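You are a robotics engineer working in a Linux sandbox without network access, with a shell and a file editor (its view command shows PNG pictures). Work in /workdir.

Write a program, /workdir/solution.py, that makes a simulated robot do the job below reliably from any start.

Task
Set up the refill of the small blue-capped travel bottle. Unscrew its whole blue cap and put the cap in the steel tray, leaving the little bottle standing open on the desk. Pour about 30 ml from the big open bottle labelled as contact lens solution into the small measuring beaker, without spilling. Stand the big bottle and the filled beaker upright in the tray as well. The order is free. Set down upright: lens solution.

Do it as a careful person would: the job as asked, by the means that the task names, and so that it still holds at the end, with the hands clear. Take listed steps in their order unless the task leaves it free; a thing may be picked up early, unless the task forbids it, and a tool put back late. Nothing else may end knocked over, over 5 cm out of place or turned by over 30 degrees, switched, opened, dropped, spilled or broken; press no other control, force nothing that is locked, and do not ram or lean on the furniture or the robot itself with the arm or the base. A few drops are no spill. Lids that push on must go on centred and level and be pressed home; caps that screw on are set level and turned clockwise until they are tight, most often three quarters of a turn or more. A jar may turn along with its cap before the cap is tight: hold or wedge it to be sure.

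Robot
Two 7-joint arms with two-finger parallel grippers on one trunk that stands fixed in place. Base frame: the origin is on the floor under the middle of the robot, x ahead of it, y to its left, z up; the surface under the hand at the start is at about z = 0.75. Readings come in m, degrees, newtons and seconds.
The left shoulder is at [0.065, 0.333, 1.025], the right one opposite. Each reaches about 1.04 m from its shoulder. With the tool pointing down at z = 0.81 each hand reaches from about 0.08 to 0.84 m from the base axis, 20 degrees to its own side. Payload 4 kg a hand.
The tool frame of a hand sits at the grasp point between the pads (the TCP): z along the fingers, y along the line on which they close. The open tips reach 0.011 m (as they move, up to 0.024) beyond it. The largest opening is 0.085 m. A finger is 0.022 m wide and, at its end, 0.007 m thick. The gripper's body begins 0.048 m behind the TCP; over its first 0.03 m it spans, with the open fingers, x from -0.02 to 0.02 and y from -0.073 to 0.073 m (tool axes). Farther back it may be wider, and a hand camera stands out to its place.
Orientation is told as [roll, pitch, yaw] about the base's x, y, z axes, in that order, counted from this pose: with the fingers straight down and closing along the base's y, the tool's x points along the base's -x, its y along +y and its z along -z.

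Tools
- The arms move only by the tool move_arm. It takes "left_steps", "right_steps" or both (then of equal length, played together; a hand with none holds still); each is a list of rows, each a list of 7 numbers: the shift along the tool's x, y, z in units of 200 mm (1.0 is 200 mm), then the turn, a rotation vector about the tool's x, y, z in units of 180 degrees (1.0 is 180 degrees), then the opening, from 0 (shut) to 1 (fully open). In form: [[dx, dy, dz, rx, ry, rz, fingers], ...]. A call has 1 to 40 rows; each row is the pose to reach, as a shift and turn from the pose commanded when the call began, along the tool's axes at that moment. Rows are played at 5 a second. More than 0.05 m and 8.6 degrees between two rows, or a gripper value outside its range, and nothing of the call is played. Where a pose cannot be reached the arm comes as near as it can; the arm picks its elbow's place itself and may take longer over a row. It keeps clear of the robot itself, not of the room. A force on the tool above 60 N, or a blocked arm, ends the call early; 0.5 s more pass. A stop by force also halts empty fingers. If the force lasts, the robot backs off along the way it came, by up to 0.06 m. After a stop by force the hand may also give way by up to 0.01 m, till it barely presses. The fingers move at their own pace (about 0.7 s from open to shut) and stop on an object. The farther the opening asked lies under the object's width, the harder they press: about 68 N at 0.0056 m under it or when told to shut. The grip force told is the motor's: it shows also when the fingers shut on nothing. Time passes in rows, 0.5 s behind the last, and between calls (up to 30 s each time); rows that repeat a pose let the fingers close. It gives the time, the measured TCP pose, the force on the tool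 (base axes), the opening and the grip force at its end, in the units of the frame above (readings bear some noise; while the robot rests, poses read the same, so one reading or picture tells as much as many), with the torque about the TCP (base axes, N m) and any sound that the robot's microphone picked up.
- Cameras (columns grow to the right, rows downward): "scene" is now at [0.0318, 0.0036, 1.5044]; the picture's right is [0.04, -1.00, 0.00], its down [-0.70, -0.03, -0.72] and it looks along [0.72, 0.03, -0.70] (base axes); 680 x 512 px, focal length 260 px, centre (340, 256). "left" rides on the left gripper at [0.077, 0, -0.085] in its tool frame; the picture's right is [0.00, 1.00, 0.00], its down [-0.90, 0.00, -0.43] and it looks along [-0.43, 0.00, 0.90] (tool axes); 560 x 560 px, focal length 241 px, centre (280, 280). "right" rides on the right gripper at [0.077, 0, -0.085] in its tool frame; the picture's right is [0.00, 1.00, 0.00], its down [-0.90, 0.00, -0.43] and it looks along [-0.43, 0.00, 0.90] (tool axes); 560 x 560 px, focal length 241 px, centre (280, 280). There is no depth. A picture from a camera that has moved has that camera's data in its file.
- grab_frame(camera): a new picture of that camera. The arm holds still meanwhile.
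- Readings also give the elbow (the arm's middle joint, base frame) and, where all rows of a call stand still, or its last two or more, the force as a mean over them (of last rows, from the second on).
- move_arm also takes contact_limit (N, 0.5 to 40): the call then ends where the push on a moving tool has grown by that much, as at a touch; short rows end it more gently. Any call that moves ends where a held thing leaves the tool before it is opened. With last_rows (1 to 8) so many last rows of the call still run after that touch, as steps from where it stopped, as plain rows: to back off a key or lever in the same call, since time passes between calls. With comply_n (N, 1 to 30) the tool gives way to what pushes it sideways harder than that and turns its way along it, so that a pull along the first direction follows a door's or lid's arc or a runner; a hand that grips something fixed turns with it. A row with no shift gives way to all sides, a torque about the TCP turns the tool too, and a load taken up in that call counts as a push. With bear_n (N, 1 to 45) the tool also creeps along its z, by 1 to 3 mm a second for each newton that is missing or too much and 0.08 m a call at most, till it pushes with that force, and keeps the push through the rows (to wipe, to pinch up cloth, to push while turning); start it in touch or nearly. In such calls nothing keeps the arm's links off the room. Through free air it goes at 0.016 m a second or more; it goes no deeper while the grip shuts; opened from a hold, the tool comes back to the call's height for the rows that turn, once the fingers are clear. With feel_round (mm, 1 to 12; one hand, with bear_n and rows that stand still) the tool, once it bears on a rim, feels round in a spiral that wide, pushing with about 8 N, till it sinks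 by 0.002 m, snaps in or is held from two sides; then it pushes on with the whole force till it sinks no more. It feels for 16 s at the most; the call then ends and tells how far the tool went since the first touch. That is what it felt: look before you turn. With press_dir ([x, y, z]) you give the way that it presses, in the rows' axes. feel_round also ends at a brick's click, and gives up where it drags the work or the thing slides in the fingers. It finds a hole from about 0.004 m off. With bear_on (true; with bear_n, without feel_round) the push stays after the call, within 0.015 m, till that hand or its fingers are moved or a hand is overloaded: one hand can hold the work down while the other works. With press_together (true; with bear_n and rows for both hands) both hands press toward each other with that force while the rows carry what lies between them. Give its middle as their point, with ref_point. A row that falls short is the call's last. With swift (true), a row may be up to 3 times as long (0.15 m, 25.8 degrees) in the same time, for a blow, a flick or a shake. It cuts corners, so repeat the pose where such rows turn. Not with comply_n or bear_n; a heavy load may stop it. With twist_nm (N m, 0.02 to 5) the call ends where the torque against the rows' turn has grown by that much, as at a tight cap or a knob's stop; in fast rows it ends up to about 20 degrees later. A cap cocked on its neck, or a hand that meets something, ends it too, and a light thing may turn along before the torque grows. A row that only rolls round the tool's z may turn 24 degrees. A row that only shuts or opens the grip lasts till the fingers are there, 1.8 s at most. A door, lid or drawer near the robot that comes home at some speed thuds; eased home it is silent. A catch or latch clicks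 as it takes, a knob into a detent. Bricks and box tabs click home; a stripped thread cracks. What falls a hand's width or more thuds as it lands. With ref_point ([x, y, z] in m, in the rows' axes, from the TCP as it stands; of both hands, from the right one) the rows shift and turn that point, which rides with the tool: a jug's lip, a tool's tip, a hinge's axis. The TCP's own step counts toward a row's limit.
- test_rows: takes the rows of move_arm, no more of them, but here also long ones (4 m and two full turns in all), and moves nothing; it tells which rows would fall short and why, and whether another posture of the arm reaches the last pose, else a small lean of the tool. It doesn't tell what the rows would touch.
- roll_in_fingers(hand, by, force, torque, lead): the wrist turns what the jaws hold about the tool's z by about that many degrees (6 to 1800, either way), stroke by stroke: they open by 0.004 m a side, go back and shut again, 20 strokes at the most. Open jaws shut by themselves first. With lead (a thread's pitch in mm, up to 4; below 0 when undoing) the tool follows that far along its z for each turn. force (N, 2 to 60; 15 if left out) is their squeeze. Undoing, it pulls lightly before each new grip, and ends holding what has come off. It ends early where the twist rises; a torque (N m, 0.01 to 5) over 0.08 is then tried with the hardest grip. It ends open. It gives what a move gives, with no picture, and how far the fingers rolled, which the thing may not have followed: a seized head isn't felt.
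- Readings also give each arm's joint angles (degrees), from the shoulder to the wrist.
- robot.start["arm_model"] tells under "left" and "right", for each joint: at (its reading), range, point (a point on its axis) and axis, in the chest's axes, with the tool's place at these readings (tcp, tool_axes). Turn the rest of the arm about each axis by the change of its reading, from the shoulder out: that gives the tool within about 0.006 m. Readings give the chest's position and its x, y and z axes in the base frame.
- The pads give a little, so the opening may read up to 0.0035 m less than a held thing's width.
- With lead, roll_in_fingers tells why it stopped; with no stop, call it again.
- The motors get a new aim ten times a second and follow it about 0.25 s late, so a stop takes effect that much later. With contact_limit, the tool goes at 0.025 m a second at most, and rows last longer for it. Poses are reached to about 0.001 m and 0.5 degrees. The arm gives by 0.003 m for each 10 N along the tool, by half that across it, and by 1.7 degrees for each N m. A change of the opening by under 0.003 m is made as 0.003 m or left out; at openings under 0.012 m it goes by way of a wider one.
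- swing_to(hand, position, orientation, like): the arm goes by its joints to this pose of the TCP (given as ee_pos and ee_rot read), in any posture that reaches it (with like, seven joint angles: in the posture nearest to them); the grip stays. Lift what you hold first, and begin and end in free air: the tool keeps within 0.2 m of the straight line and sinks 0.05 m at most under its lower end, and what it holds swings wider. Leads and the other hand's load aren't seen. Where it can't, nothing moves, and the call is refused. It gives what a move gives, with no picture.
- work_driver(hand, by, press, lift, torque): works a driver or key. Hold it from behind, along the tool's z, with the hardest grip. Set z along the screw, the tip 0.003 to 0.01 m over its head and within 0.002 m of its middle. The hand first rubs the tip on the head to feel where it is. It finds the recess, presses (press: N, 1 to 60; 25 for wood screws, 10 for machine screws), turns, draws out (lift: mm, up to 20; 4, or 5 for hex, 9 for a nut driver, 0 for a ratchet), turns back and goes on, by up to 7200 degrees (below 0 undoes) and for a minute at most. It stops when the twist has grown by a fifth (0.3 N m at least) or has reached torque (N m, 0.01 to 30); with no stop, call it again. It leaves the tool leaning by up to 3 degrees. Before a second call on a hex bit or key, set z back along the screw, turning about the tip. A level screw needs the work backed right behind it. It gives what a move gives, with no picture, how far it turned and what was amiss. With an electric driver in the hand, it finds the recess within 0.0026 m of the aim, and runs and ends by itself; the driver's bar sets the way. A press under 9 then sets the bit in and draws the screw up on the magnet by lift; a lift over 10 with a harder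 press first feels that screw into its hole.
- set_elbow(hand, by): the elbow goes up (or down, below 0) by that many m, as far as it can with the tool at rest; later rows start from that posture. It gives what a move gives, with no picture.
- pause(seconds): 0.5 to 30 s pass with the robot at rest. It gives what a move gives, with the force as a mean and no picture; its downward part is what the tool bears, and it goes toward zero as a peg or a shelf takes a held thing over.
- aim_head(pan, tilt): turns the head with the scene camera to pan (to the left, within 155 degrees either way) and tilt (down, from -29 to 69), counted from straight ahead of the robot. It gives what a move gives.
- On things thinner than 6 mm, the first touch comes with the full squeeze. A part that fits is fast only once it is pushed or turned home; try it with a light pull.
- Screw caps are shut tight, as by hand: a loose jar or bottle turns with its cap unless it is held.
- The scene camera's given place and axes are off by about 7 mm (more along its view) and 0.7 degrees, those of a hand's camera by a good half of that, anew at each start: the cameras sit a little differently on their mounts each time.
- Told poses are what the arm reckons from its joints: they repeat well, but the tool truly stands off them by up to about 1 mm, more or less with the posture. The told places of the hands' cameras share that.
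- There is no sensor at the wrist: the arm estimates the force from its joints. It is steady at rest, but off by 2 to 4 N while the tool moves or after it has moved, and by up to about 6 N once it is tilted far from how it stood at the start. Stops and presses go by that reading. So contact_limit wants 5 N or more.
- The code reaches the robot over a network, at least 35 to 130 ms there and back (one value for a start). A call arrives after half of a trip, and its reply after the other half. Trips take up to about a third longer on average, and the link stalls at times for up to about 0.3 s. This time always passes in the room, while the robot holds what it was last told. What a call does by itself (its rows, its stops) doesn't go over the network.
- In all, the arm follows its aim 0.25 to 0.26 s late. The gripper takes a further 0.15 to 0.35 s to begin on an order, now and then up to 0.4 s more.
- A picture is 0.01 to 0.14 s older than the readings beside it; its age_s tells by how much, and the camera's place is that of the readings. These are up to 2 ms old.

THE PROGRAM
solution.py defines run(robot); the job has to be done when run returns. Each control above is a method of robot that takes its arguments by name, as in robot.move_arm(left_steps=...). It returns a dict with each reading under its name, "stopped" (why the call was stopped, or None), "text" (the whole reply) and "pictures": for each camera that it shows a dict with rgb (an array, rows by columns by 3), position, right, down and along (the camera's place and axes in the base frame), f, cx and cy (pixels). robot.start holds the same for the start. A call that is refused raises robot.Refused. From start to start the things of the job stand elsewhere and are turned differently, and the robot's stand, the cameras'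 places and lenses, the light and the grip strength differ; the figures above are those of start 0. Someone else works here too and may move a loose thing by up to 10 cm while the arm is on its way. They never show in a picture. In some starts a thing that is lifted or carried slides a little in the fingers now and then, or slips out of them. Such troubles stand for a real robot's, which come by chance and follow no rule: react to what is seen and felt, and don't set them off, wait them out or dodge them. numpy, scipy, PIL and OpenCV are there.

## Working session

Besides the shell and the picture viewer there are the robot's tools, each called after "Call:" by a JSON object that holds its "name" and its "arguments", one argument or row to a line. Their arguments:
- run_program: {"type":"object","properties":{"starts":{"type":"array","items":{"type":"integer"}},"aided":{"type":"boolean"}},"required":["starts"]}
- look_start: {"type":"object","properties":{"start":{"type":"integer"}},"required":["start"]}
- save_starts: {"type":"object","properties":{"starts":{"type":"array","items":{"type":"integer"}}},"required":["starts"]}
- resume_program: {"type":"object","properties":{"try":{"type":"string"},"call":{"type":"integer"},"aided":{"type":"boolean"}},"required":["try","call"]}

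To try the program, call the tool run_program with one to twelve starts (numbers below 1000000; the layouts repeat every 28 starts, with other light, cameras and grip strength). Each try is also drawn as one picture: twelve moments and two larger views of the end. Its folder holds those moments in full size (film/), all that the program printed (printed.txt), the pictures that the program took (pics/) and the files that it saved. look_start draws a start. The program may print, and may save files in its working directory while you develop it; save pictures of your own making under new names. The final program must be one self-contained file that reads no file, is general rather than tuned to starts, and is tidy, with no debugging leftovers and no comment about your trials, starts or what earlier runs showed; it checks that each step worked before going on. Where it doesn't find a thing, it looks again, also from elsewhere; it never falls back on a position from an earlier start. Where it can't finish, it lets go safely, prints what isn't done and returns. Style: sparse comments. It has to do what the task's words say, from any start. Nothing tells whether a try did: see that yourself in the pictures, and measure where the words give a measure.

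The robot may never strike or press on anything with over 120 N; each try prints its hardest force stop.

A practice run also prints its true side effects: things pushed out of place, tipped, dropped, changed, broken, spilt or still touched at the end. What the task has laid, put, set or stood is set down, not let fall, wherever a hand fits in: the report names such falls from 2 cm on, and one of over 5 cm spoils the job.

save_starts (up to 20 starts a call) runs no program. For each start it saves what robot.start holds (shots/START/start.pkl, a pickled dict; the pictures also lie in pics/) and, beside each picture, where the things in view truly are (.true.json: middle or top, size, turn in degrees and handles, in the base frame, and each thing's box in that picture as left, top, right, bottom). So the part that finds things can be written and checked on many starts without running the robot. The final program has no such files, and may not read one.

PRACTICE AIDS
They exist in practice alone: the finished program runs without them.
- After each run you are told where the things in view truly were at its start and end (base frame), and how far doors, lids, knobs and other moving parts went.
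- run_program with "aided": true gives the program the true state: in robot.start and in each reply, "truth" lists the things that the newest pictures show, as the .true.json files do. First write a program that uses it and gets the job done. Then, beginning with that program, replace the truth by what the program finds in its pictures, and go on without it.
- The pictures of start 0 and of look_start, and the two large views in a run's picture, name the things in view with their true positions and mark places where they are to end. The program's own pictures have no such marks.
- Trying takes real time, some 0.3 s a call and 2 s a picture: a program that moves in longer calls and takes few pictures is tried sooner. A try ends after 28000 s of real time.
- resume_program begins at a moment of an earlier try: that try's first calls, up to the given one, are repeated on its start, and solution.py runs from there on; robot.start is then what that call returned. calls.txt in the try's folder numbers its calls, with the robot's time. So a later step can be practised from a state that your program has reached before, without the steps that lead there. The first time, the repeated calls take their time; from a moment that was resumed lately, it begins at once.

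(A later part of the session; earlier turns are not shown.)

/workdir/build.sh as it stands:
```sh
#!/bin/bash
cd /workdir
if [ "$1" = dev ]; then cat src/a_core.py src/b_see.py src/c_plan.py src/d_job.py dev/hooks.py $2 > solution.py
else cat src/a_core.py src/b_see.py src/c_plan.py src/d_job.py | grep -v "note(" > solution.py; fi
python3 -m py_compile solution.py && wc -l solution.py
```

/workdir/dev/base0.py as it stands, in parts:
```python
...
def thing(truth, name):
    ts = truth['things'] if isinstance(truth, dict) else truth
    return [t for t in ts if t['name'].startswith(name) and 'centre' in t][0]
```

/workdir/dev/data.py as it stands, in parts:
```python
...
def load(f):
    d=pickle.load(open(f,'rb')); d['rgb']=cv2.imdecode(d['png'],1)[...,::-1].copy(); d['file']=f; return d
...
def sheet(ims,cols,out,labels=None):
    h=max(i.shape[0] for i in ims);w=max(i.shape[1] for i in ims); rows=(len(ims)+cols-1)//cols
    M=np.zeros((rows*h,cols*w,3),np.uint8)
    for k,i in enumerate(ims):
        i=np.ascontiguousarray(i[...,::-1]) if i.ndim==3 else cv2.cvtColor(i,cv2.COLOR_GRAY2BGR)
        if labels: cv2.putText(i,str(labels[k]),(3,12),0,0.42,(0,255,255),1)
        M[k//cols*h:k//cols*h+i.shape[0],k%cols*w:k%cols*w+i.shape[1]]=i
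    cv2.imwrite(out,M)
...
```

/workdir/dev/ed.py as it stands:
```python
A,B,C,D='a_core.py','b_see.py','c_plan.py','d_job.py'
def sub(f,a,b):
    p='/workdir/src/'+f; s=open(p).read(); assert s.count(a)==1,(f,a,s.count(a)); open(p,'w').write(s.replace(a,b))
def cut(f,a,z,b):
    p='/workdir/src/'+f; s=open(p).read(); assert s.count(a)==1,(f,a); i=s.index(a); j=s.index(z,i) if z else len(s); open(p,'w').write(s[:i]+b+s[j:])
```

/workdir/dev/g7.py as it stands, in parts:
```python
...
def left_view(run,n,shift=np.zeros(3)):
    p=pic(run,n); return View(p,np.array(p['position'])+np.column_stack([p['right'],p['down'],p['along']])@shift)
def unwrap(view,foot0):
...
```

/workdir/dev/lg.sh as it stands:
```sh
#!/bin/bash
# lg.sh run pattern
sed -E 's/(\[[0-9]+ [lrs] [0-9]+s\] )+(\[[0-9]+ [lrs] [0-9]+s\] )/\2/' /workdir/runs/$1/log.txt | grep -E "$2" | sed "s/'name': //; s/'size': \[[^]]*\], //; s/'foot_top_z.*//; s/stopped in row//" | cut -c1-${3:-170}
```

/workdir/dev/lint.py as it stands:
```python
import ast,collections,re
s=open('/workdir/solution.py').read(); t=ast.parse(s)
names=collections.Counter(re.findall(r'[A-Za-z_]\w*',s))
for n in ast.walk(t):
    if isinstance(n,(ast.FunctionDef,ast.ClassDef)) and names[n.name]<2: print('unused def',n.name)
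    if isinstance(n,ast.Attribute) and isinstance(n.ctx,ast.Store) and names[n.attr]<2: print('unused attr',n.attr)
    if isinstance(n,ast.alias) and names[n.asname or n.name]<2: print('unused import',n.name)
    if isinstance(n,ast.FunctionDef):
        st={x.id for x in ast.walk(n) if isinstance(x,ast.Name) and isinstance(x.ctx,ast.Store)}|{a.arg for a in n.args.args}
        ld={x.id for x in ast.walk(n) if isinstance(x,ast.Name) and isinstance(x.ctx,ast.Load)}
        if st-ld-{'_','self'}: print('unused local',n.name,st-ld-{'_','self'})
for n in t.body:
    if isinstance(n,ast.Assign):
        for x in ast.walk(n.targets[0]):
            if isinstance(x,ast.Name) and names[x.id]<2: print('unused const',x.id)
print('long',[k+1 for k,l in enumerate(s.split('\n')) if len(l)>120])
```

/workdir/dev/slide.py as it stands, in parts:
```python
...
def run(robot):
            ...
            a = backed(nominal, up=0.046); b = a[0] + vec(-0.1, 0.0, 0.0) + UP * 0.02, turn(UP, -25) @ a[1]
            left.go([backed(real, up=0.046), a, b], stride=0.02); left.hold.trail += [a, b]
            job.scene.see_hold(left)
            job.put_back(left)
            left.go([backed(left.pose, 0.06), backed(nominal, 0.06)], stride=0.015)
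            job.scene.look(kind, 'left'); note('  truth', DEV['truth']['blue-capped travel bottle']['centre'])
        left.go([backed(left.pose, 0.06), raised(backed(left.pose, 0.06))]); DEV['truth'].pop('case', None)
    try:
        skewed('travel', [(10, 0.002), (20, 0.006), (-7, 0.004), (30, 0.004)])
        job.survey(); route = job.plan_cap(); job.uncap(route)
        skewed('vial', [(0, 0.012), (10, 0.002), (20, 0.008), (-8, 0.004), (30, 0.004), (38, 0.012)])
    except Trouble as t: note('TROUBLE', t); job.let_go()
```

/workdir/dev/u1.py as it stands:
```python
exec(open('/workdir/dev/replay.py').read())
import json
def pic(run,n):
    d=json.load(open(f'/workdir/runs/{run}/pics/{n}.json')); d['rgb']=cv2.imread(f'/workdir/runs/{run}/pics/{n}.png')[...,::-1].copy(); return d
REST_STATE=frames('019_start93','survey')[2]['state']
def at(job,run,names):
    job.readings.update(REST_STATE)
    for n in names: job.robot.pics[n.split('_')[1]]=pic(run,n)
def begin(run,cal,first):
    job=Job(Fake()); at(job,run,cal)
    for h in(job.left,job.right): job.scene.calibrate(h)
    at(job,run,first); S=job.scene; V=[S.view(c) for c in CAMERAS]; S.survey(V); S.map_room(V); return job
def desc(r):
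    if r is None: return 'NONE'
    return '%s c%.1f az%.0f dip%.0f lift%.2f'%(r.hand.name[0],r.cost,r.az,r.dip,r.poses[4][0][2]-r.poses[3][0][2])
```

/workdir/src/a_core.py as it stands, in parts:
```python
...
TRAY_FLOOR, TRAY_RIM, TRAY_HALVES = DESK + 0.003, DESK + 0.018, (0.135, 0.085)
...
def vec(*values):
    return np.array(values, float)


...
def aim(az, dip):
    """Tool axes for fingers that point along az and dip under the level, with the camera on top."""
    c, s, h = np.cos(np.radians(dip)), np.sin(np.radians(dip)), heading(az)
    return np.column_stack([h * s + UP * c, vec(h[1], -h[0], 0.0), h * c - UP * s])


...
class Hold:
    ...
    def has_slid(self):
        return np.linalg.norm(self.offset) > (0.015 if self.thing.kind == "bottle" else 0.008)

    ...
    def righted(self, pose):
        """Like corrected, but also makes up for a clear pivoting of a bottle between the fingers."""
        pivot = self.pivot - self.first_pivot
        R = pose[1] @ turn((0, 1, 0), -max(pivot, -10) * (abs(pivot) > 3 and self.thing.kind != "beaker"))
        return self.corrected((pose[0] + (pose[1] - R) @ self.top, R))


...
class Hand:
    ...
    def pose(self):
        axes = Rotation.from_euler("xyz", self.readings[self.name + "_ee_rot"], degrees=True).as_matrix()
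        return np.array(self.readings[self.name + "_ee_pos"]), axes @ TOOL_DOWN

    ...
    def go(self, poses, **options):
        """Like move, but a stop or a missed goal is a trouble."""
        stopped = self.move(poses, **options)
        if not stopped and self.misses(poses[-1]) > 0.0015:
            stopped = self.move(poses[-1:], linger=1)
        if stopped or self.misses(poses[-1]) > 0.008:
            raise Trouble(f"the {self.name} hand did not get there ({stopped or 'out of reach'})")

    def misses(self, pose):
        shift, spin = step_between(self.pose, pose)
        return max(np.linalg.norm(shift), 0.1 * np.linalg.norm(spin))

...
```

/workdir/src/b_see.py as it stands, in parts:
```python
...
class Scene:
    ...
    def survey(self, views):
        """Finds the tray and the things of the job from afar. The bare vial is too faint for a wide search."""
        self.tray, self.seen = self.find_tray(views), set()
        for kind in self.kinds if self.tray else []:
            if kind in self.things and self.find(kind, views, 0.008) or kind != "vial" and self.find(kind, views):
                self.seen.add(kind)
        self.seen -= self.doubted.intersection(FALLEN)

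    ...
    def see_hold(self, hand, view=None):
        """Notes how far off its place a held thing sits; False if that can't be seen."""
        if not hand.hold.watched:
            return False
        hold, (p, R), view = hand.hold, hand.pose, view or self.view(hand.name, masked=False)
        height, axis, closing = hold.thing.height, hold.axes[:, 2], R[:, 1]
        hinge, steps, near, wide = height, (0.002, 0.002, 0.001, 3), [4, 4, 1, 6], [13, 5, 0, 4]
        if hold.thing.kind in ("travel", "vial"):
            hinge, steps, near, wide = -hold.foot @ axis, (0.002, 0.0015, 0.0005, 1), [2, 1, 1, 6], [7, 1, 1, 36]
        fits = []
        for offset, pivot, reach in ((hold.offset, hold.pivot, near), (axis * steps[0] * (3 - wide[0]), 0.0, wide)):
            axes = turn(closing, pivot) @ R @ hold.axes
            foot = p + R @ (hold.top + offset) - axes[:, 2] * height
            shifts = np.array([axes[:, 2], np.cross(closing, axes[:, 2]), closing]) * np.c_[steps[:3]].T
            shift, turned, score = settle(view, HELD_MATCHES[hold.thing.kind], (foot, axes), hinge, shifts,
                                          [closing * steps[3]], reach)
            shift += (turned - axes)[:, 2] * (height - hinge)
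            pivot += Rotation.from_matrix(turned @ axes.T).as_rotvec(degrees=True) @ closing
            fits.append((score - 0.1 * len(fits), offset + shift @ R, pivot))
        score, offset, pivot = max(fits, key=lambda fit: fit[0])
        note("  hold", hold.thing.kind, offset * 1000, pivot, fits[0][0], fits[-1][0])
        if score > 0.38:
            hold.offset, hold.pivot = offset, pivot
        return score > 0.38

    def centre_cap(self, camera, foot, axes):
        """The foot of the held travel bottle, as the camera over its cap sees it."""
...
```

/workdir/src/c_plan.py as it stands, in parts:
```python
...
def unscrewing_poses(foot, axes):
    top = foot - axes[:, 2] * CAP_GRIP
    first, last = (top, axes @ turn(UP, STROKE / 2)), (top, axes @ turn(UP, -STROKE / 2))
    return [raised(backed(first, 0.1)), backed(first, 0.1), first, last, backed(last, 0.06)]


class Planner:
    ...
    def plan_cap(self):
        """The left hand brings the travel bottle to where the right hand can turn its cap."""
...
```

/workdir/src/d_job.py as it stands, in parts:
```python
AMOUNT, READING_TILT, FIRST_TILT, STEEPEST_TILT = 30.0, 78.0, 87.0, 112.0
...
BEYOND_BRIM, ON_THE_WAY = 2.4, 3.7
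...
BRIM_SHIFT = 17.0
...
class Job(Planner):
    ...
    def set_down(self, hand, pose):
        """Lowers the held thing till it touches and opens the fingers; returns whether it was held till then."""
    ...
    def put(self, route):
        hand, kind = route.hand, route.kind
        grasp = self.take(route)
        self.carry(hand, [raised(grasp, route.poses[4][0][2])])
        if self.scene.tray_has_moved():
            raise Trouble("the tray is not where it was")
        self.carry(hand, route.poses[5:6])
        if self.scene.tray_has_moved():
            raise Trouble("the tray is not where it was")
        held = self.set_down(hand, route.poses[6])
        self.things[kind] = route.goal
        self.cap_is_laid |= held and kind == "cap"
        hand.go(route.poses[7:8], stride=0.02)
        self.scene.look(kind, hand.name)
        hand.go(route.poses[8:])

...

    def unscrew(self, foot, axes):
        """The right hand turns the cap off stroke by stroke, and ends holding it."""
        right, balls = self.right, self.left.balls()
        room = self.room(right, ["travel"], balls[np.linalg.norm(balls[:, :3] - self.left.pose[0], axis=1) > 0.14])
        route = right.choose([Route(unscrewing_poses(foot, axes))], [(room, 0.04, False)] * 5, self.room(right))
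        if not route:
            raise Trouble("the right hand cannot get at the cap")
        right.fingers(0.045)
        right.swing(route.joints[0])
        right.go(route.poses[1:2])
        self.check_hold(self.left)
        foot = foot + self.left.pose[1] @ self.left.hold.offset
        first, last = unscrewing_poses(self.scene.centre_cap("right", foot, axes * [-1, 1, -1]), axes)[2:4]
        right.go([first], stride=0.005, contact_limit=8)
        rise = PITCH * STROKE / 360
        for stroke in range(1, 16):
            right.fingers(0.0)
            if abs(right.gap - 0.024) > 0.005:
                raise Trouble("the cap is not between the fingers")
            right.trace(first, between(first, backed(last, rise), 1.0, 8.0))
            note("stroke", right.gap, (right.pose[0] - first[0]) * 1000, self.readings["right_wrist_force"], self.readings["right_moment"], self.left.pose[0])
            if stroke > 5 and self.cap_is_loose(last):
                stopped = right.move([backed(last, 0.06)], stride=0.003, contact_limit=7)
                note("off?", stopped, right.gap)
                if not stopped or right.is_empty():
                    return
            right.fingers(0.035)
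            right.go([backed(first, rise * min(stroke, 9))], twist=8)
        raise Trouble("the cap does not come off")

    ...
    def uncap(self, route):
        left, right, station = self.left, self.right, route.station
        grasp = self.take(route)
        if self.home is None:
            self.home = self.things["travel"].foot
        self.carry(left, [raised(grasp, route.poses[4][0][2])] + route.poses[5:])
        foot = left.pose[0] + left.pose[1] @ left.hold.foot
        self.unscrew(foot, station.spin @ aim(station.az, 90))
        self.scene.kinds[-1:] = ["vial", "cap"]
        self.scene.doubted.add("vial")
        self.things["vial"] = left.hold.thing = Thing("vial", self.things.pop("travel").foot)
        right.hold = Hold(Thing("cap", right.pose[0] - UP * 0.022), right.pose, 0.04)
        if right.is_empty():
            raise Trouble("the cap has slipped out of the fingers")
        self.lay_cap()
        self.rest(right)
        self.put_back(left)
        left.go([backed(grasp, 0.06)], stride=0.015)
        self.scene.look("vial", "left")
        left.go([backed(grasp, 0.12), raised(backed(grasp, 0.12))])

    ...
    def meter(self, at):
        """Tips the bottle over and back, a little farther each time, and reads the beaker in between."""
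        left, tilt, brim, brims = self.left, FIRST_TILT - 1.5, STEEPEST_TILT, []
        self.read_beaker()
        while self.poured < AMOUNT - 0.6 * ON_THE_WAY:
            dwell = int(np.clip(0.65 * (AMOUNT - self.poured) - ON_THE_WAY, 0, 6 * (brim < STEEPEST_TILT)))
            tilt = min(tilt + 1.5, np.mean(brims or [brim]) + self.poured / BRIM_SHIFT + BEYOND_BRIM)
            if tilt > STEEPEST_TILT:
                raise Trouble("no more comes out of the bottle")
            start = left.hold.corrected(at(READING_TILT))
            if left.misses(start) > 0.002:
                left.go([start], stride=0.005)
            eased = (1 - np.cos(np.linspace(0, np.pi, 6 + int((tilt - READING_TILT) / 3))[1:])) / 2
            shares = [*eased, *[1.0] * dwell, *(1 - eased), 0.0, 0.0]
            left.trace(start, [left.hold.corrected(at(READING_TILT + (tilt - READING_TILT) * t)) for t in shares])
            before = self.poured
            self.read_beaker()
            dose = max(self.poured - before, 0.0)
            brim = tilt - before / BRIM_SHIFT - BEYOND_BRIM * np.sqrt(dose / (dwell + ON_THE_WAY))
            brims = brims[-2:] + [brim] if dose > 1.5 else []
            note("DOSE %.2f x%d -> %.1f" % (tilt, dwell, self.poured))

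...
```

```bash
cd /workdir/dev; python3 - <<'EOF'
from ed import *
sub(A,'''(0.015 if self.thing.kind == "bottle" else 0.008)''','''(0.015 if self.thing.kind in ("bottle", "vial") else 0.008)''')
sub(D,'''        held = self.set_down(hand, route.poses[6])
''','''        held = self.set_down(hand, hand.hold.righted(route.poses[6]))
''')
sub(D,'''    def unscrew(self, foot, axes):
        """The right hand turns the cap off stroke by stroke, and ends holding it."""
        right, balls = self.right, self.left.balls()
''','''    def held_foot(self, axes):
        """The foot of the bottle in the left hand, by where its top is seen; the last of the axes points down it."""
        (p, R), hold = self.left.pose, self.left.hold
        return p + R @ (hold.top + hold.offset) + axes[:, 2] * hold.thing.height

    def unscrew(self, axes):
        """The right hand turns the cap off stroke by stroke, and ends holding it."""
        right, balls, foot = self.right, self.left.balls(), self.held_foot(axes)
''')
sub(D,'''        foot = foot + self.left.pose[1] @ self.left.hold.offset
        first, last = unscrewing_poses(self.scene.centre_cap("right", foot, axes * [-1, 1, -1]), axes)[2:4]
''','''        foot = self.scene.centre_cap("right", self.held_foot(axes), axes * [-1, 1, -1])
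        first, last = unscrewing_poses(foot, axes)[2:4]
''')
sub(D,'''        foot = left.pose[0] + left.pose[1] @ left.hold.foot
        self.unscrew(foot, station.spin @ aim(station.az, 90))
''','''        if left.misses(left.hold.righted(route.poses[6])) > 0.005:
            left.go([left.hold.righted(route.poses[6])], stride=0.005, twist=3.5)
        self.unscrew(station.spin @ aim(station.az, 90))
''')
sub(B,'''np.c_[steps[:3]].T''','''np.c_[list(steps[:3])]''') if False else None
EOF
grep -n "np.c_" ../src/b_see.py; python3 -c "
import numpy as np
print(np.c_[(0.002,0.0015,0.0005)], np.c_[(0.002,0.0015,0.0005)].T)"
cat > g9.py <<'EOF'
from g7 import *
import glob,re
def readings(run):
    L=[l.split() for l in open(f'/workdir/runs/{run}/calls.txt')]
    t=[0]+[float(l[1]) for l in L]; dur=[t[i+1]-t[i] for i in range(len(L))]
    grabs=[i for i,l in enumerate(L) if l[3]=='grab_frame']
    names=sorted(f.split('/')[-1][:-4] for f in glob.glob(f'/workdir/runs/{run}/pics/*.png'))[3:]
    out=[]
    for i,n in zip(grabs,names):
        if n.endswith('left'):
            p=json.load(open(f'/workdir/runs/{run}/pics/{n}.json'))
            if abs(p['right'][2])>0.6: out.append((n,dur[i-1]))
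    return out
FOOT={136:(.453,.139),137:(.454,.023),138:(.499,.2),139:(.446,.125),140:(.452,.186),141:(.497,.135),142:(.461,.027),143:(.501,.128),144:(.55,.152),145:(.452,-.03),146:(.451,.095),147:(.447,.112)}
ims=[];lab=[]
for s,f in FOOT.items():
    run=f'038_start{s}'; R=[r for r in readings(run)]; row=[]; last=None
    for n,d in R:
        if d<3.9: continue
        im,ml,sc=unwrap(left_view(run,n),vec(*f,TRAY_FLOOR)); row.append('%.1fs:%.1f'%(d,ml)); last=im
    print(s,row); ims.append(last); lab.append(f'{s} {ml:.1f}')
sheet(ims,6,'/workdir/v/a.png',lab)
EOF
python3 g9.py
```

```text
512:            shifts = np.array([axes[:, 2], np.cross(closing, axes[:, 2]), closing]) * np.c_[steps[:3]].T
[[0.002  0.0015 0.0005]] [[0.002 ]
 [0.0015]
 [0.0005]]
136 ['4.4s:0.4', '5.6s:0.4', '6.0s:0.4', '6.1s:15.6', '6.0s:27.8']
137 ['4.3s:0.0', '5.6s:0.0', '6.0s:0.0', '6.0s:4.1', '6.3s:14.0', '6.5s:25.5', '5.0s:26.0', '5.5s:34.7']
138 ['4.3s:0.0', '5.5s:0.4', '5.9s:0.4', '5.8s:0.0', '6.3s:15.0', '6.3s:24.9', '5.1s:30.1']
139 ['4.2s:0.0', '5.5s:0.0', '5.9s:0.0', '5.9s:7.2', '6.0s:7.2', '6.1s:9.8', '6.3s:23.2', '5.2s:26.6', '5.1s:32.4']
140 ['4.3s:0.4', '5.6s:0.4', '6.0s:0.4', '6.1s:7.7', '6.0s:18.7', '5.3s:27.2', '5.1s:31.8']
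141 ['4.3s:0.4', '5.7s:0.0', '5.9s:0.0', '6.0s:7.2', '6.0s:18.2', '5.5s:26.6', '5.2s:32.9']
142 ['4.5s:0.9', '5.6s:0.4', '6.1s:0.9', '6.0s:0.9', '6.5s:4.1', '6.7s:5.1', '6.4s:15.0', '7.2s:24.3', '5.5s:27.8', '5.8s:29.5']
143 ['4.3s:0.4', '5.6s:0.0', '6.0s:0.4', '5.9s:8.8', '5.9s:17.6', '5.7s:25.5', '5.3s:30.1']
144 ['4.4s:0.0', '5.3s:0.0', '6.0s:0.0', '6.0s:0.0', '6.4s:0.0', '6.4s:9.8', '6.5s:21.4', '5.5s:26.6', '5.3s:31.8']
145 ['4.3s:0.0', '5.6s:0.0', '6.0s:0.0', '5.9s:2.5', '5.8s:4.1', '6.4s:14.5', '6.3s:28.3']
146 ['4.2s:0.0', '5.6s:0.0', '5.8s:0.0', '5.9s:0.0', '6.4s:9.3', '6.4s:19.2', '5.7s:19.2', '5.5s:26.6', '5.1s:30.6']
147 ['4.4s:0.0', '5.6s:0.0', '5.9s:0.0', '6.0s:0.0', '6.3s:5.6', '6.3s:15.6', '6.3s:25.5', '5.2s:32.4']
```

View /workdir/v/a.png

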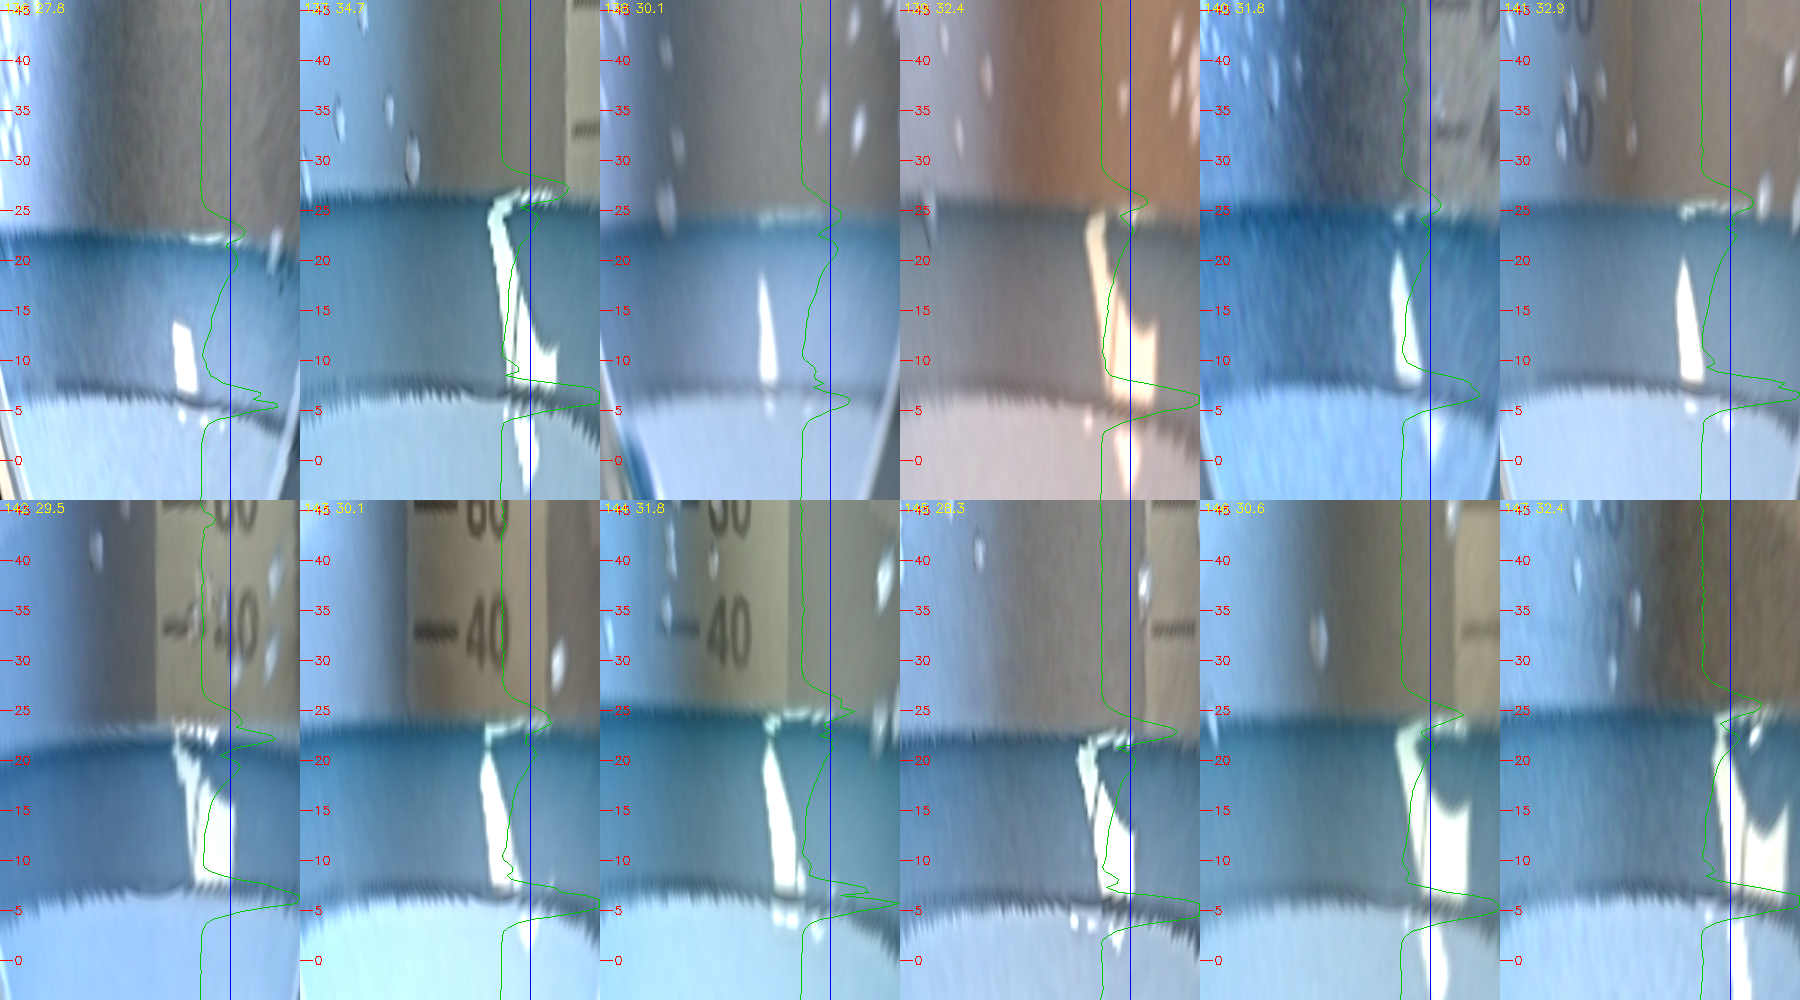

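```bash
cd /workdir/dev; python3 - <<'EOF'
from ed import *
sub(B,'''np.array([axes[:, 2], np.cross(closing, axes[:, 2]), closing]) * np.c_[steps[:3]].T''','''np.diag(steps[:3]) @ [axes[:, 2], np.cross(closing, axes[:, 2]), closing]''')
sub(D,'''            tilt = min(tilt + 1.5, np.mean(brims or [brim]) + self.poured / BRIM_SHIFT + BEYOND_BRIM)
''','''            step = 1.5 if self.poured < AMOUNT - 2 * ON_THE_WAY else 0.8
            tilt = min(tilt + step, np.mean(brims or [brim]) + self.poured / BRIM_SHIFT + BEYOND_BRIM)
''')
s=open('slide.py').read()
s=s.replace("[(10, 0.002), (20, 0.006), (-7, 0.004), (30, 0.004)]","[(10, 0.002), (20, 0.004)]").replace("job.survey(); route = job.plan_cap(); job.uncap(route)","job.survey(); route = job.plan_cap()\n        if not route: return\n        job.uncap(route)")
s=s.replace("[(0, 0.012), (10, 0.002), (20, 0.008), (-8, 0.004), (30, 0.004), (38, 0.012)]","[(0, 0.012), (10, 0.002), (16, 0.0), (22, 0.004), (-8, 0.004), (30, 0.004)]")
open('slide.py','w').write(s)
EOF
cd ..; ./build.sh; python3 dev/lint.py; ./build.sh dev dev/slide.py; grep -n "def see_hold" -A 28 src/b_see.py
```

```text
1642 solution.py
unused def run
long []
1725 solution.py
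499:    def see_hold(self, hand, view=None):
500-        """Notes how far off its place a held thing sits; False if that can't be seen."""
501-        if not hand.hold.watched:
502-            return False
503-        hold, (p, R), view = hand.hold, hand.pose, view or self.view(hand.name, masked=False)
504-        height, axis, closing = hold.thing.height, hold.axes[:, 2], R[:, 1]
505-        hinge, steps, near, wide = height, (0.002, 0.002, 0.001, 3), [4, 4, 1, 6], [13, 5, 0, 4]
506-        if hold.thing.kind in ("travel", "vial"):
507-            hinge, steps, near, wide = -hold.foot @ axis, (0.002, 0.0015, 0.0005, 1), [2, 1, 1, 6], [7, 1, 1, 36]
508-        fits = []
509-        for offset, pivot, reach in ((hold.offset, hold.pivot, near), (axis * steps[0] * (3 - wide[0]), 0.0, wide)):
510-            axes = turn(closing, pivot) @ R @ hold.axes
511-            foot = p + R @ (hold.top + offset) - axes[:, 2] * height
512-            shifts = np.diag(steps[:3]) @ [axes[:, 2], np.cross(closing, axes[:, 2]), closing]
513-            shift, turned, score = settle(view, HELD_MATCHES[hold.thing.kind], (foot, axes), hinge, shifts,
514-                                          [closing * steps[3]], reach)
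515-            shift += (turned - axes)[:, 2] * (height - hinge)
516-            pivot += Rotation.from_matrix(turned @ axes.T).as_rotvec(degrees=True) @ closing
517-            fits.append((score - 0.1 * len(fits), offset + shift @ R, pivot))
518-        score, offset, pivot = max(fits, key=lambda fit: fit[0])
519-        note("  hold", hold.thing.kind, offset * 1000, pivot, fits[0][0], fits[-1][0])
520-        if score > 0.38:
521-            hold.offset, hold.pivot = offset, pivot
522-        return score > 0.38
523-
524-    def centre_cap(self, camera, foot, axes):
525-        """The foot of the held travel bottle, as the camera over its cap sees it."""
526-        shift, _, score = settle(self.view(camera, masked=False), lid_match, (foot, axes), 0.0,
527-                                 axes.T[:2] * 0.002, [], [4, 4])
```

Call:
{"name": "run_program", "arguments": {
  "starts": [146,136,140,138],
  "aided": true
}}

```text
start 146: the program ran to its end; ended at 439 s after 235 calls; force stops 0; side effects: travel tipped; travel was pushed out of place; picture: runs/041_start146/film.png
truly, at the start (base frame, m): blue-capped travel bottle middle [0.829, 0.116, 0.79], turned -80.0 degrees; steel tray top [0.47, 0.02, 0.753], turned -92.0 degrees; lens solution bottle middle [0.791, -0.06, 0.856], turned -59.0 degrees; measuring beaker middle [0.647, 0.324, 0.781], turned 89.0 degrees; funnel middle [0.65, 0.529, 0.781], turned -50.0 degrees; steel tray middle [0.47, 0.02, 0.759], turned -90.0 degrees
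truly, at the end (base frame, m): blue-capped travel bottle middle [0.757, 0.145, 0.764], turned -122.0 degrees; steel tray top [0.47, 0.02, 0.753], turned -92.0 degrees; lens solution bottle middle [0.791, -0.06, 0.856], turned -59.0 degrees; measuring beaker middle [0.647, 0.324, 0.781], turned 89.0 degrees
truly, parts that move: blue flip lid turns from 0 (shut) to 150 (open) degrees: -0 at the start, -0 to 0.1 on the way, -0 at the end; pump head slides from 0 (shut) to 13 (open) mm: -0 at the start, -0 to -0 on the way, -0 at the end; sliding window slides from 0 (shut) to 520 (open) mm: 0 at the start, 0 to 0 on the way, 0 at the end

start 136: the program ran to its end; ended at 440 s after 239 calls; force stops 0; side effects: none; picture: runs/041_start136/film.png
truly, at the start (base frame, m): blue-capped travel bottle middle [0.829, 0.161, 0.79], turned -80.0 degrees; steel tray top [0.47, 0.065, 0.753], turned -92.0 degrees; lens solution bottle middle [0.769, -0.011, 0.856], turned -12.0 degrees; measuring beaker middle [0.806, 0.298, 0.781], turned -122.0 degrees; steel tray middle [0.47, 0.065, 0.759], turned -90.0 degrees; funnel middle [0.65, 0.529, 0.781], turned -50.0 degrees
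truly, at the end (base frame, m): blue-capped travel bottle middle [0.848, 0.154, 0.79], turned -85.0 degrees; steel tray top [0.47, 0.065, 0.753], turned -92.0 degrees; lens solution bottle middle [0.769, -0.011, 0.856], turned -12.0 degrees; measuring beaker middle [0.806, 0.298, 0.781], turned -122.0 degrees; pump head middle [0.799, -0.095, 0.764], slid to -0.0 (shut 0.0, open 0.013); steel tray middle [0.47, 0.065, 0.759], turned -90.0 degrees
truly, parts that move: blue flip lid turns from 0 (shut) to 150 (open) degrees: -0 at the start, -0 to 0.1 on the way, -0 at the end; pump head slides from 0 (shut) to 13 (open) mm: -0 at the start, -0 to -0 on the way, -0 at the end

start 140: the program ran to its end; ended at 440 s after 237 calls; force stops 0; side effects: none; picture: runs/041_start140/film.png
truly, at the start (base frame, m): blue-capped travel bottle middle [0.829, 0.208, 0.79], turned -80.0 degrees; steel tray top [0.47, 0.112, 0.753], turned -92.0 degrees; lens solution bottle middle [0.571, -0.085, 0.856], turned 100.0 degrees; measuring beaker middle [0.77, 0.393, 0.781], turned 45.0 degrees; steel tray middle [0.47, 0.112, 0.759], turned -90.0 degrees; funnel middle [0.65, 0.529, 0.781], turned -50.0 degrees; lens case lid middle [0.5, 0.77, 0.777], turned -90.0 degrees
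truly, at the end (base frame, m): blue-capped travel bottle middle [0.843, 0.206, 0.79], turned -84.0 degrees; steel tray top [0.47, 0.112, 0.753], turned -92.0 degrees; lens solution bottle middle [0.571, -0.085, 0.856], turned 100.0 degrees; measuring beaker middle [0.77, 0.393, 0.781], turned 45.0 degrees; steel tray middle [0.47, 0.112, 0.759], turned -90.0 degrees; funnel middle [0.65, 0.529, 0.781], turned -50.0 degrees; pump head middle [0.799, -0.095, 0.764], slid to -0.0 (shut 0.0, open 0.013)
truly, parts that move: blue flip lid turns from 0 (shut) to 150 (open) degrees: -0 at the start, -0 to -0 on the way, -0 at the end; pump head slides from 0 (shut) to 13 (open) mm: -0 at the start, -0 to -0 on the way, -0 at the end; pink flip lid turns from 0 (shut) to 150 (open) degrees: -0 at the start, -0 to -0 on the way, -0 at the end

start 138: the program ran to its end; ended at 526 s after 297 calls; force stops 0; side effects: none; picture: runs/041_start138/film.png
truly, at the start (base frame, m): blue-capped travel bottle middle [0.879, 0.219, 0.79], turned -80.0 degrees; steel tray top [0.52, 0.124, 0.753], turned -92.0 degrees; lens solution bottle middle [0.906, -0.053, 0.856], turned 146.0 degrees; measuring beaker middle [0.776, 0.226, 0.781], turned -73.0 degrees; steel tray middle [0.52, 0.124, 0.759], turned -90.0 degrees
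truly, at the end (base frame, m): blue-capped travel bottle middle [0.891, 0.217, 0.79], turned -83.0 degrees; steel tray top [0.52, 0.124, 0.753], turned -92.0 degrees; lens solution bottle middle [0.548, 0.062, 0.86], turned 91.0 degrees; measuring beaker middle [0.5, 0.199, 0.785], turned -73.0 degrees; steel tray middle [0.52, 0.124, 0.759], turned -90.0 degrees; pump head middle [0.849, -0.045, 0.764], slid to -0.0 (shut 0.0, open 0.013)
truly, parts that move: blue flip lid turns from 0 (shut) to 150 (open) degrees: -0 at the start, -0 to -0 on the way, -0 at the end; pump head slides from 0 (shut) to 13 (open) mm: -0 at the start, -0 to -0 on the way, -0 at the end
```

```bash
cd /workdir; for s in 146 136 140 138; do echo == $s; bash dev/lg.sh 041_start$s "CASE|hold (t|v)|down|look (t|v)|TROUBLE|LOST|truth" 130 | sed -E 's/\(left hand\): the force on the tool changed by as much?//' | sed -E 's/ +/ /g; s/([0-9]\.[0-9])[0-9]+ /\1 /g' | awk '{printf "%s%s", (/CASE/?"\n":" | "), $0}' | sed 's/hold travel//g; s/hold vial//g; s/look travel/look/g; s/look vial/look/g; s/ l [0-9]*s\]/]/g' | cut -c1-420; echo; done
```

```text
== 146
 | [5] look [0.0 0.0 0. ] 1.215
CASE travel 10 0.0 [-5.0 0. -7.7 ] | [6]  [-4.3 -0.1 -9.639] 9.8 0.8 0.953 | [7]  [-4.4 -0.0 -9.402] 9.7 1.0 0.979 | [8]  [-4.3 -0.1 -9.6 ] 10.2 1.0 0.962 | down 9 [0. 0.0 0.001] [-0.7, -0.6, -0.3] 0.028 | [9] look [ 0.0 -0. 0. ] 1.206 |  truth [0.83, 0.116, 0.79] | [10] look [0. 0.0 0. ] 1.198
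CASE travel 20 0.0 [-11.0 0. -14.323] | [11]  [-11.1 -0.1 -15.844] 19.1 0.3 0.743 | [12]  [-10.9 -0.2 -15.908] 16.2 0.8 0.715 | [13]  [-10.9 -0.3 -15.854] 16.3 0.8 0.741 | down 9 [-0. -0. 0.002] [-0.8, -1.2, 0.0] 0.028 | [14] look [ 0.0 -0.0 0. ] 1.177 |  truth [0.837, 0.114, 0.79] | [18] look [0. 0. 0.] 1.227 | [19] look [0. 0. 0.] 1.186 | [20]  [-0.5 -0.0 -1.751] 0.1 1.0 0.918 | [21]  [0. 0. 0.] 0.1 1.0 0.905 | [22
CASE vial 0 0.0 [-10.9 0. 4.881] | [38]  [-13.6 -0.1 2.478] 1.1 0.4 0.743 | [39]  [-13.4 -0.3 2.285] 1.2 0.8 0.777 | [40]  [-8.3 -0.1 -0.241] 0.6 0.8 0.758 | down 8 [ 0. -0. 0.005] [-1.2, -2.3, -0.4] 0.027 | [41] look [ 0.0 -0.0 0. ] 1.013 |  truth [0.839, 0.113, 0.79] | [42] look [0. 0. 0.] 1.009
CASE vial 10 0.0 [-4.1 0. -6.266] | [43]  [-4.4 -0.0 -3.583] 7.3 0.7 0.755 | [44]  [-2.9 0.0 -6.389] 8.7 1.0 0.948 | [45]  [-3.1 -0. -6.25] 8.5 0.9 0.85 | down 8 [ 0.0 -0. 0.001] [-0.7, -1.4, 1.1] 0.027 | [46] look [ 0.0 -0.0 0. ] 1.0 |  truth [0.841, 0.112, 0.79] | [47] look [ 0.0 -0. 0. ] 0.998
CASE vial 16 0.0 [ -4.6 0. -11.566] | [48]  [ -4.5 -0.4 -11.255] 14.2 0.5 0.801 | [49]  [ -4.7 -0.5 -11.028] 14.3 0.8 0.789 | [50]  [ -2.8 -0.2 -15.515] 15.7 0.9 0.803 | down 8 [ 0. -0.0 0.003] [-0.9, -1.4, 0.9] 0.027 | [51] look [ 0.0 -0.0 0. ] 0.966 |  truth [0.844, 0.111, 0.79] | [52] look [-0.0 0. 0. ] 0.99
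CASE vial 22 0.0 [ -9.9 0. -12.628] | [53]  [-16.4 -0.1 -16.8 ] 31.8 0.3 0.627 | [54]  [-14.6 -0.0 -19. ] 31.2 0.7 0.649 | [55]  [-19.7 -0.3 -14.928] 33.5 0.8 0.748 | down [ 0.0 0. -0.004] [-2.1, -0.6, 4.5] 0.027 | [56] look [-0.0 0.0 0. ] 0.984 |  truth [0.837, 0.113, 0.79] | [57] look [-0. -0. 0.] 0.978
CASE vial -8 0.0 [-2.7 0. 7.253] | [58]  [-5.0 -0.2 2.635] -4.8 0.8 0.715 | [59]  [-4.9 -0.1 2.108] -4.7 0.8 0.758 | [60]  [-4.7 -0.1 1.935] -4.6 0.9 0.714 | down 9 [ 0.0 -0. 0.001] [-0.9, -1.4, -0.4] 0.027 | [61] look [ 0.0 -0.0 0. ] 0.972 |  truth [0.839, 0.113, 0.79] | [62] look [-0.0 0. 0. ] 0.996
CASE vial 30 0.0 [-13.4 0. -17.0 ] | [63]  [-18.5 -0.6 -19.131] 32.6 0.3 0.647 | [64]  [-14.5 0. -23.988] 32.5 0.9 0.756 | TROUBLE the left hand did not get there ( 8 (left hand): the held thing left the tool; the commanded pose is now the measured one)

== 136
 | [5] look [-0.0 0.0 0. ] 1.225
CASE travel 10 0.0 [-5.0 0. -7.7 ] | [6]  [-5.9 -0.4 -8.312] 9.8 0.8 0.99 | [7]  [-6.3 -0.5 -7.6 ] 9.7 1.0 0.987 | [8]  [-6.3 -0.5 -7.542] 9.6 1.1 1.009 | down 9 [ 0. 0. -0.001] [0.3, 3.7, 2.0] 0.028 | [9] look [-0. -0.0 0. ] 1.212 |  truth [0.829, 0.16, 0.79] | [10] look [0. 0. 0.] 1.219
CASE travel 20 0.0 [-11.0 0. -14.323] | [11]  [-11.3 -0.0 -13.996] 19.8 0.4 0.857 | [12]  [-11.3 0. -13.911] 19.7 0.9 0.882 | [13]  [-11.3 -0.1 -13.911] 19.7 0.9 0.83 | down 10 [ 0.0 0. -0. ] [0.2, 2.1, 1.4] 0.028 | [14] look [ 0.0 -0. 0. ] 1.218 |  truth [0.83, 0.16, 0.79] | [18] look [0.0 0. 0. ] 1.23 | [19] look [-0.0 0.0 0. ] 1.213 | [20]  [-0.0 -0.3 -0.151] 0.3 1.0 0.998 | [21]  [0. 0. 0.] 0.3 1.0 0.977 | [22]  
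CASE vial 0 0.0 [-10.9 0. 4.881] | [38]  [-14.6 -0.3 2.262] 2.1 0.5 0.743 | [39]  [-14.1 -0.3 1.509] 2.2 0.8 0.716 | [40]  [-9.1 -0.1 -1.275] 1.6 0.9 0.767 | down 7 [0. 0.0 0.004] [1.0, 1.1, 2.3] 0.028 | [41] look [ 0.0 -0.0 0. ] 0.984 |  truth [0.838, 0.159, 0.79] | [42] look [0.0 0. 0. ] 0.965
CASE vial 10 0.0 [-4.1 0. -6.266] | [43]  [-6.8 -0.6 -2.293] 7.3 0.8 0.823 | [44]  [-5.0 -0.3 -5.516] 8.2 1.0 0.908 | [45]  [-4.9 -0.3 -5.889] 8.3 0.9 0.897 | down 9 [ 0.0 0. -0.001] [0.8, 2.4, 2.2] 0.028 | [46] look [ 0.0 -0.0 0. ] 0.996 |  truth [0.84, 0.158, 0.79] | [47] look [-0. 0.0 0. ] 0.995
CASE vial 16 0.0 [ -4.6 0. -11.566] | [48]  [ -4.1 -0.2 -14.601] 17.6 0.5 0.742 | [49]  [-6.0 0. -8.771] 14.1 1.1 1.011 | [50]  [-5.6 -0.3 -9.457] 14.2 1.0 0.949 | down 10 [ 0.0 -0.0 -0.002] [0.3, 2.6, 2.8] 0.028 | [51] look [ 0.0 -0.0 0. ] 1.028 |  truth [0.841, 0.156, 0.79] | [52] look [ 0. -0. 0.] 0.99
CASE vial 22 0.0 [ -9.9 0. -12.628] | [53]  [-13.4 -0.5 -7.831] 19.7 0.1 0.689 | [54]  [-11.5 -0. -11.2 ] 22.2 0.9 0.855 | [55]  [-10.2 -0.3 -13.784] 20.8 0.9 0.89 | down 8 [ 0.0 -0.0 0.002] [-1.0, 3.0, 3.0] 0.028 | [56] look [ 0.0 -0.0 0. ] 0.902 |  truth [0.844, 0.155, 0.79] | [57] look [-0.0 0. 0. ] 0.917
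CASE vial -8 0.0 [-2.7 0. 7.253] | [58]  [-4.7 -0.5 2.523] -4.6 0.8 0.683 | [59]  [-4.8 -0.3 2.342] -4.3 0.8 0.69 | [60]  [-4.8 -0.5 2.342] -4.3 0.9 0.805 | down 10 [ 0. -0. -0.001] [0.7, 2.8, 2.2] 0.028 | [61] look [ 0. -0.0 0. ] 0.992 |  truth [0.845, 0.154, 0.79] | [62] look [0. 0. 0.] 1.005
CASE vial 30 0.0 [-13.4 0. -17.0 ] | [63]  [-12.6 -1. -20.543] 31.5 0.3 0.712 | [64]  [-11.3 -0.1 -18.961] 29.1 0.9 0.883 | [65]  [-14.7 0.8 -16.804] 29.0 0.9 0.869 | down 10 [ 0.0 -0. -0.001] [-0.1, 2.2, 3.7] 0.028 | [66] look [ 0.0 -0. 0. ] 0.965 |  truth [0.848, 0.154, 0.79]

== 140
 | [5] look [-0.0 -0. 0. ] 1.208
CASE travel 10 0.0 [-5.0 0. -7.7 ] | [6]  [-5.4 -0.5 -6.497] 9.8 0.8 0.892 | [7]  [-5.4 -0.6 -6.162] 9.6 1.0 0.958 | [8]  [-5.6 -0.6 -5.965] 9.7 1.0 0.921 | down 9 [ 0. 0.0 -0.001] [-0.2, 1.1, 2.2] 0.028 | [9] look [0. 0. 0.] 1.193 |  truth [0.829, 0.208, 0.79] | [10] look [0.0 0. 0. ] 1.178
CASE travel 20 0.0 [-11.0 0. -14.323] | [11]  [-11.2 -0.1 -15.295] 18.6 0.3 0.845 | [12]  [-11.6 -0.2 -14.957] 18.6 0.9 0.831 | [13]  [-11.2 -0.2 -15.295] 18.6 0.9 0.865 | down 10 [ 0. -0. -0.] [-1.7, -0.1, 2.0] 0.028 | [14] look [ 0.0 -0. 0. ] 1.179 |  truth [0.832, 0.208, 0.79] | [18] look [-0.0 0. 0. ] 1.232 | [19] look [0. 0. 0.] 1.191 | [20]  [-0.7 -0.7 2.069] -0.5 1.0 0.929 | [21]  [ 0.0 -0.0 0.067] -0.3 0.9 0.
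CASE vial 0 0.0 [-10.9 0. 4.881] | [38]  [-13.4 -0.5 1.754] 2.1 0.5 0.703 | [39]  [-13.0 -0.3 1.448] 2.2 0.8 0.704 | [40]  [-7.8 -0.3 -0.908] 1.2 0.8 0.728 | down 7 [ 0.0 -0. 0.005] [-1.3, 1.4, 3.0] 0.027 | [41] look [ 0.0 -0.0 0. ] 0.985 |  truth [0.84, 0.208, 0.79] | [42] look [0.0 0. 0. ] 0.994
CASE vial 10 0.0 [-4.1 0. -6.266] | [43]  [-4.7 -0.8 -1.724] 7.2 0.7 0.628 | [44]  [-2.9 -0.6 -6.009] 8.8 0.8 0.734 | [45]  [-2.7 -0.5 -6.221] 8.7 0.8 0.706 | down 8 [0.0 0.0 0.001] [-2.1, 0.1, 2.3] 0.027 | [46] look [0.0 0. 0. ] 0.984 |  truth [0.842, 0.208, 0.79] | [47] look [0. 0. 0.] 1.012
CASE vial 16 0.0 [ -4.6 0. -11.566] | [48]  [-5.9 -1. -8.175] 15.5 0.5 0.749 | [49]  [ -4.4 -0.5 -11.531] 14.7 0.8 0.769 | [50]  [-5.2 -0.7 -9.626] 14.3 0.8 0.718 | down 10 [ 0. 0.0 -0.001] [-0.7, 1.0, 1.3] 0.027 | [51] look [0.0 0. 0. ] 0.986 |  truth [0.843, 0.208, 0.79] | [52] look [-0. 0. 0.] 0.963
CASE vial 22 0.0 [ -9.9 0. -12.628] | [53]  [-11.0 -0.6 -8.6 ] 18.6 0.1 0.717 | [54]  [-10.2 -0.6 -9.307] 18.6 0.8 0.745 | [55]  [-10.5 -0.8 -9.205] 18.5 0.8 0.819 | down [ 0. -0. -0.003] [-5.5, 1.8, 8.5] 0.027 | [56] look [ 0.0 -0.0 0. ] 0.998 |  truth [0.845, 0.207, 0.79] | [57] look [-0. 0. 0.] 0.966
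CASE vial -8 0.0 [-2.7 0. 7.253] | [58]  [-5.0 -0.5 2.544] -4.7 0.7 0.675 | [59]  [-8.7 -0.4 6.334] -5.3 0.8 0.712 | [60]  [-5.1 -0.3 2.8 ] -4.5 0.8 0.768 | down 9 [ 0.0 -0.0 -0. ] [-0.6, 1.8, 1.6] 0.027 | [61] look [ 0. -0.0 0. ] 0.975 |  truth [0.846, 0.206, 0.79] | [62] look [-0. 0. 0.] 0.997
CASE vial 30 0.0 [-13.4 0. -17.0 ] | [63]  [-12.5 -0.4 -18.413] 29.6 0.3 0.677 | [64]  [-12.6 -1.1 -17.1 ] 27.7 0.9 0.793 | [65]  [-15.5 -0.5 -15.828] 32.3 0.9 0.803 | down 9 [ 0. -0.0 -0.001] [-1.1, 0.5, 2.0] 0.028 | [66] look [-0.0 -0.0 0. ] 0.962 |  truth [0.843, 0.206, 0.79]

== 138
 | down 8 [0.0 0. 0.001] [0.7, 0.7, 2.0] 0.025 | down 6 [ 0. -0.0 0. ] [0.2, 1.0, 2.0] 0.049 | [26] look [0.0 0. 0. ] 1.221
CASE travel 10 0.0 [-5.0 0. -7.7 ] | [27]  [-4.5 0.2 -7.691] 9.8 0.7 0.924 | [28]  [-5.3 0.2 -6.585] 9.7 1.0 0.954 | [29]  [-5.0 0.1 -6.626] 9.6 1.0 0.979 | down 9 [ 0.0 -0. -0.001] [-0.9, 1.9, 2.0] 0.028 | [30] look [-0. -0.0 0. ] 1.218 |  truth [0.879, 0.218, 0.79] | [31] look [-0.0 0. 0. ] 1.22
CASE travel 20 0.0 [-11.0 0. -14.323] | [32]  [ -9.7 0.6 -13.907] 19.2 0.4 0.873 | [33]  [-10. 0.5 -13.786] 19.1 0.9 0.875 | [34]  [ -9.8 0.5 -14.008] 19.0 0.9 0.87 | down 9 [0.0 0. 0. ] [-1.9, 1.1, 1.6] 0.028 | [35] look [0.0 0. 0. ] 1.205 |  truth [0.879, 0.218, 0.79] | [39] look [-0. 0.0 0. ] 1.21 | [40] look [ 0. -0. 0.] 1.21 | [41]  [0.0 0.3 0.743] 0.2 1.0 0.934 | [42]  [-0. -0.0 -0. ] 0.2 1.0 0.923 | [43]  [-0.
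CASE vial 0 0.0 [-10.9 0. 4.881] | [59]  [-6.8 -0. -0.576] 1.6 0.8 0.697 | [60]  [-7.2 -0.0 0.346] 1.2 0.8 0.686 | [61]  [-7.3 0.1 0.622] 1.2 0.8 0.744 | down 7 [-0. -0. 0.005] [-0.6, 1.9, 4.2] 0.027 | [62] look [ 0.0 -0.0 0. ] 0.994 |  truth [0.886, 0.216, 0.79] | [63] look [0. 0. 0.] 0.98
CASE vial 10 0.0 [-4.1 0. -6.266] | [64]  [-3.7 0. -2.041] 7.3 0.7 0.727 | [65]  [-1.9 -0. -6.2 ] 8.8 0.8 0.754 | [66]  [-2.4 0.2 -5.604] 8.7 0.9 0.818 | down 9 [0.0 0. 0.001] [-1.2, 1.6, 3.8] 0.027 | [67] look [0.0 0. 0. ] 0.988 |  truth [0.886, 0.216, 0.79] | [68] look [-0.0 0. 0. ] 1.005
CASE vial 16 0.0 [ -4.6 0. -11.566] | [69]  [-5.7 -0.1 -5.893] 13.1 0.5 0.687 | [70]  [-4.6 0.0 -8.078] 13.5 1.0 0.897 | [71]  [-4.4 0.3 -8.6 ] 13.8 1.0 0.916 | down 9 [ 0.0 0. -0.001] [-2.2, 1.5, 2.3] 0.027 | [72] look [0.0 0. 0. ] 1.022 |  truth [0.887, 0.216, 0.79] | [73] look [-0.0 0. 0. ] 0.984
CASE vial 22 0.0 [ -9.9 0. -12.628] | [74]  [-10.4 0.6 -8.147] 18.5 0.1 0.682 | [75]  [-10.8 0.5 -8.187] 18.6 0.9 0.824 | [76]  [ -9.2 0.4 -10.537] 19.0 0.8 0.827 | down 9 [ 0. 0. -0.] [-1.8, 1.7, 3.7] 0.027 | [77] look [0.0 0. 0. ] 0.966 |  truth [0.888, 0.216, 0.79] | [78] look [-0. 0. 0.] 0.967
CASE vial -8 0.0 [-2.7 0. 7.253] | [79]  [-4.0 0. 2.833] -4.6 0.8 0.73 | [80]  [-4.0 0.2 2.833] -4.6 0.7 0.697 | [81]  [-4.6 0. 3.531] -5.0 0.9 0.805 | down 10 [ 0.0 0.0 -0.001] [-1.8, 2.4, 2.1] 0.027 | [82] look [0. 0. 0.] 0.991 |  truth [0.889, 0.217, 0.79] | [83] look [-0.0 0. 0. ] 1.015
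CASE vial 30 0.0 [-13.4 0. -17.0 ] | [84]  [-12.0 0. -18.059] 31.3 0.1 0.703 | [85]  [ -9.6 0.8 -17.476] 27.3 1.0 0.918 | [86]  [-12.5 1.1 -16.269] 28.1 0.9 0.854 | down 10 [ 0.0 -0. 0.001] [-0.6, 0.7, 2.2] 0.027 | [87] look [0.0 0.0 0. ] 0.982 |  truth [0.891, 0.217, 0.79]
```

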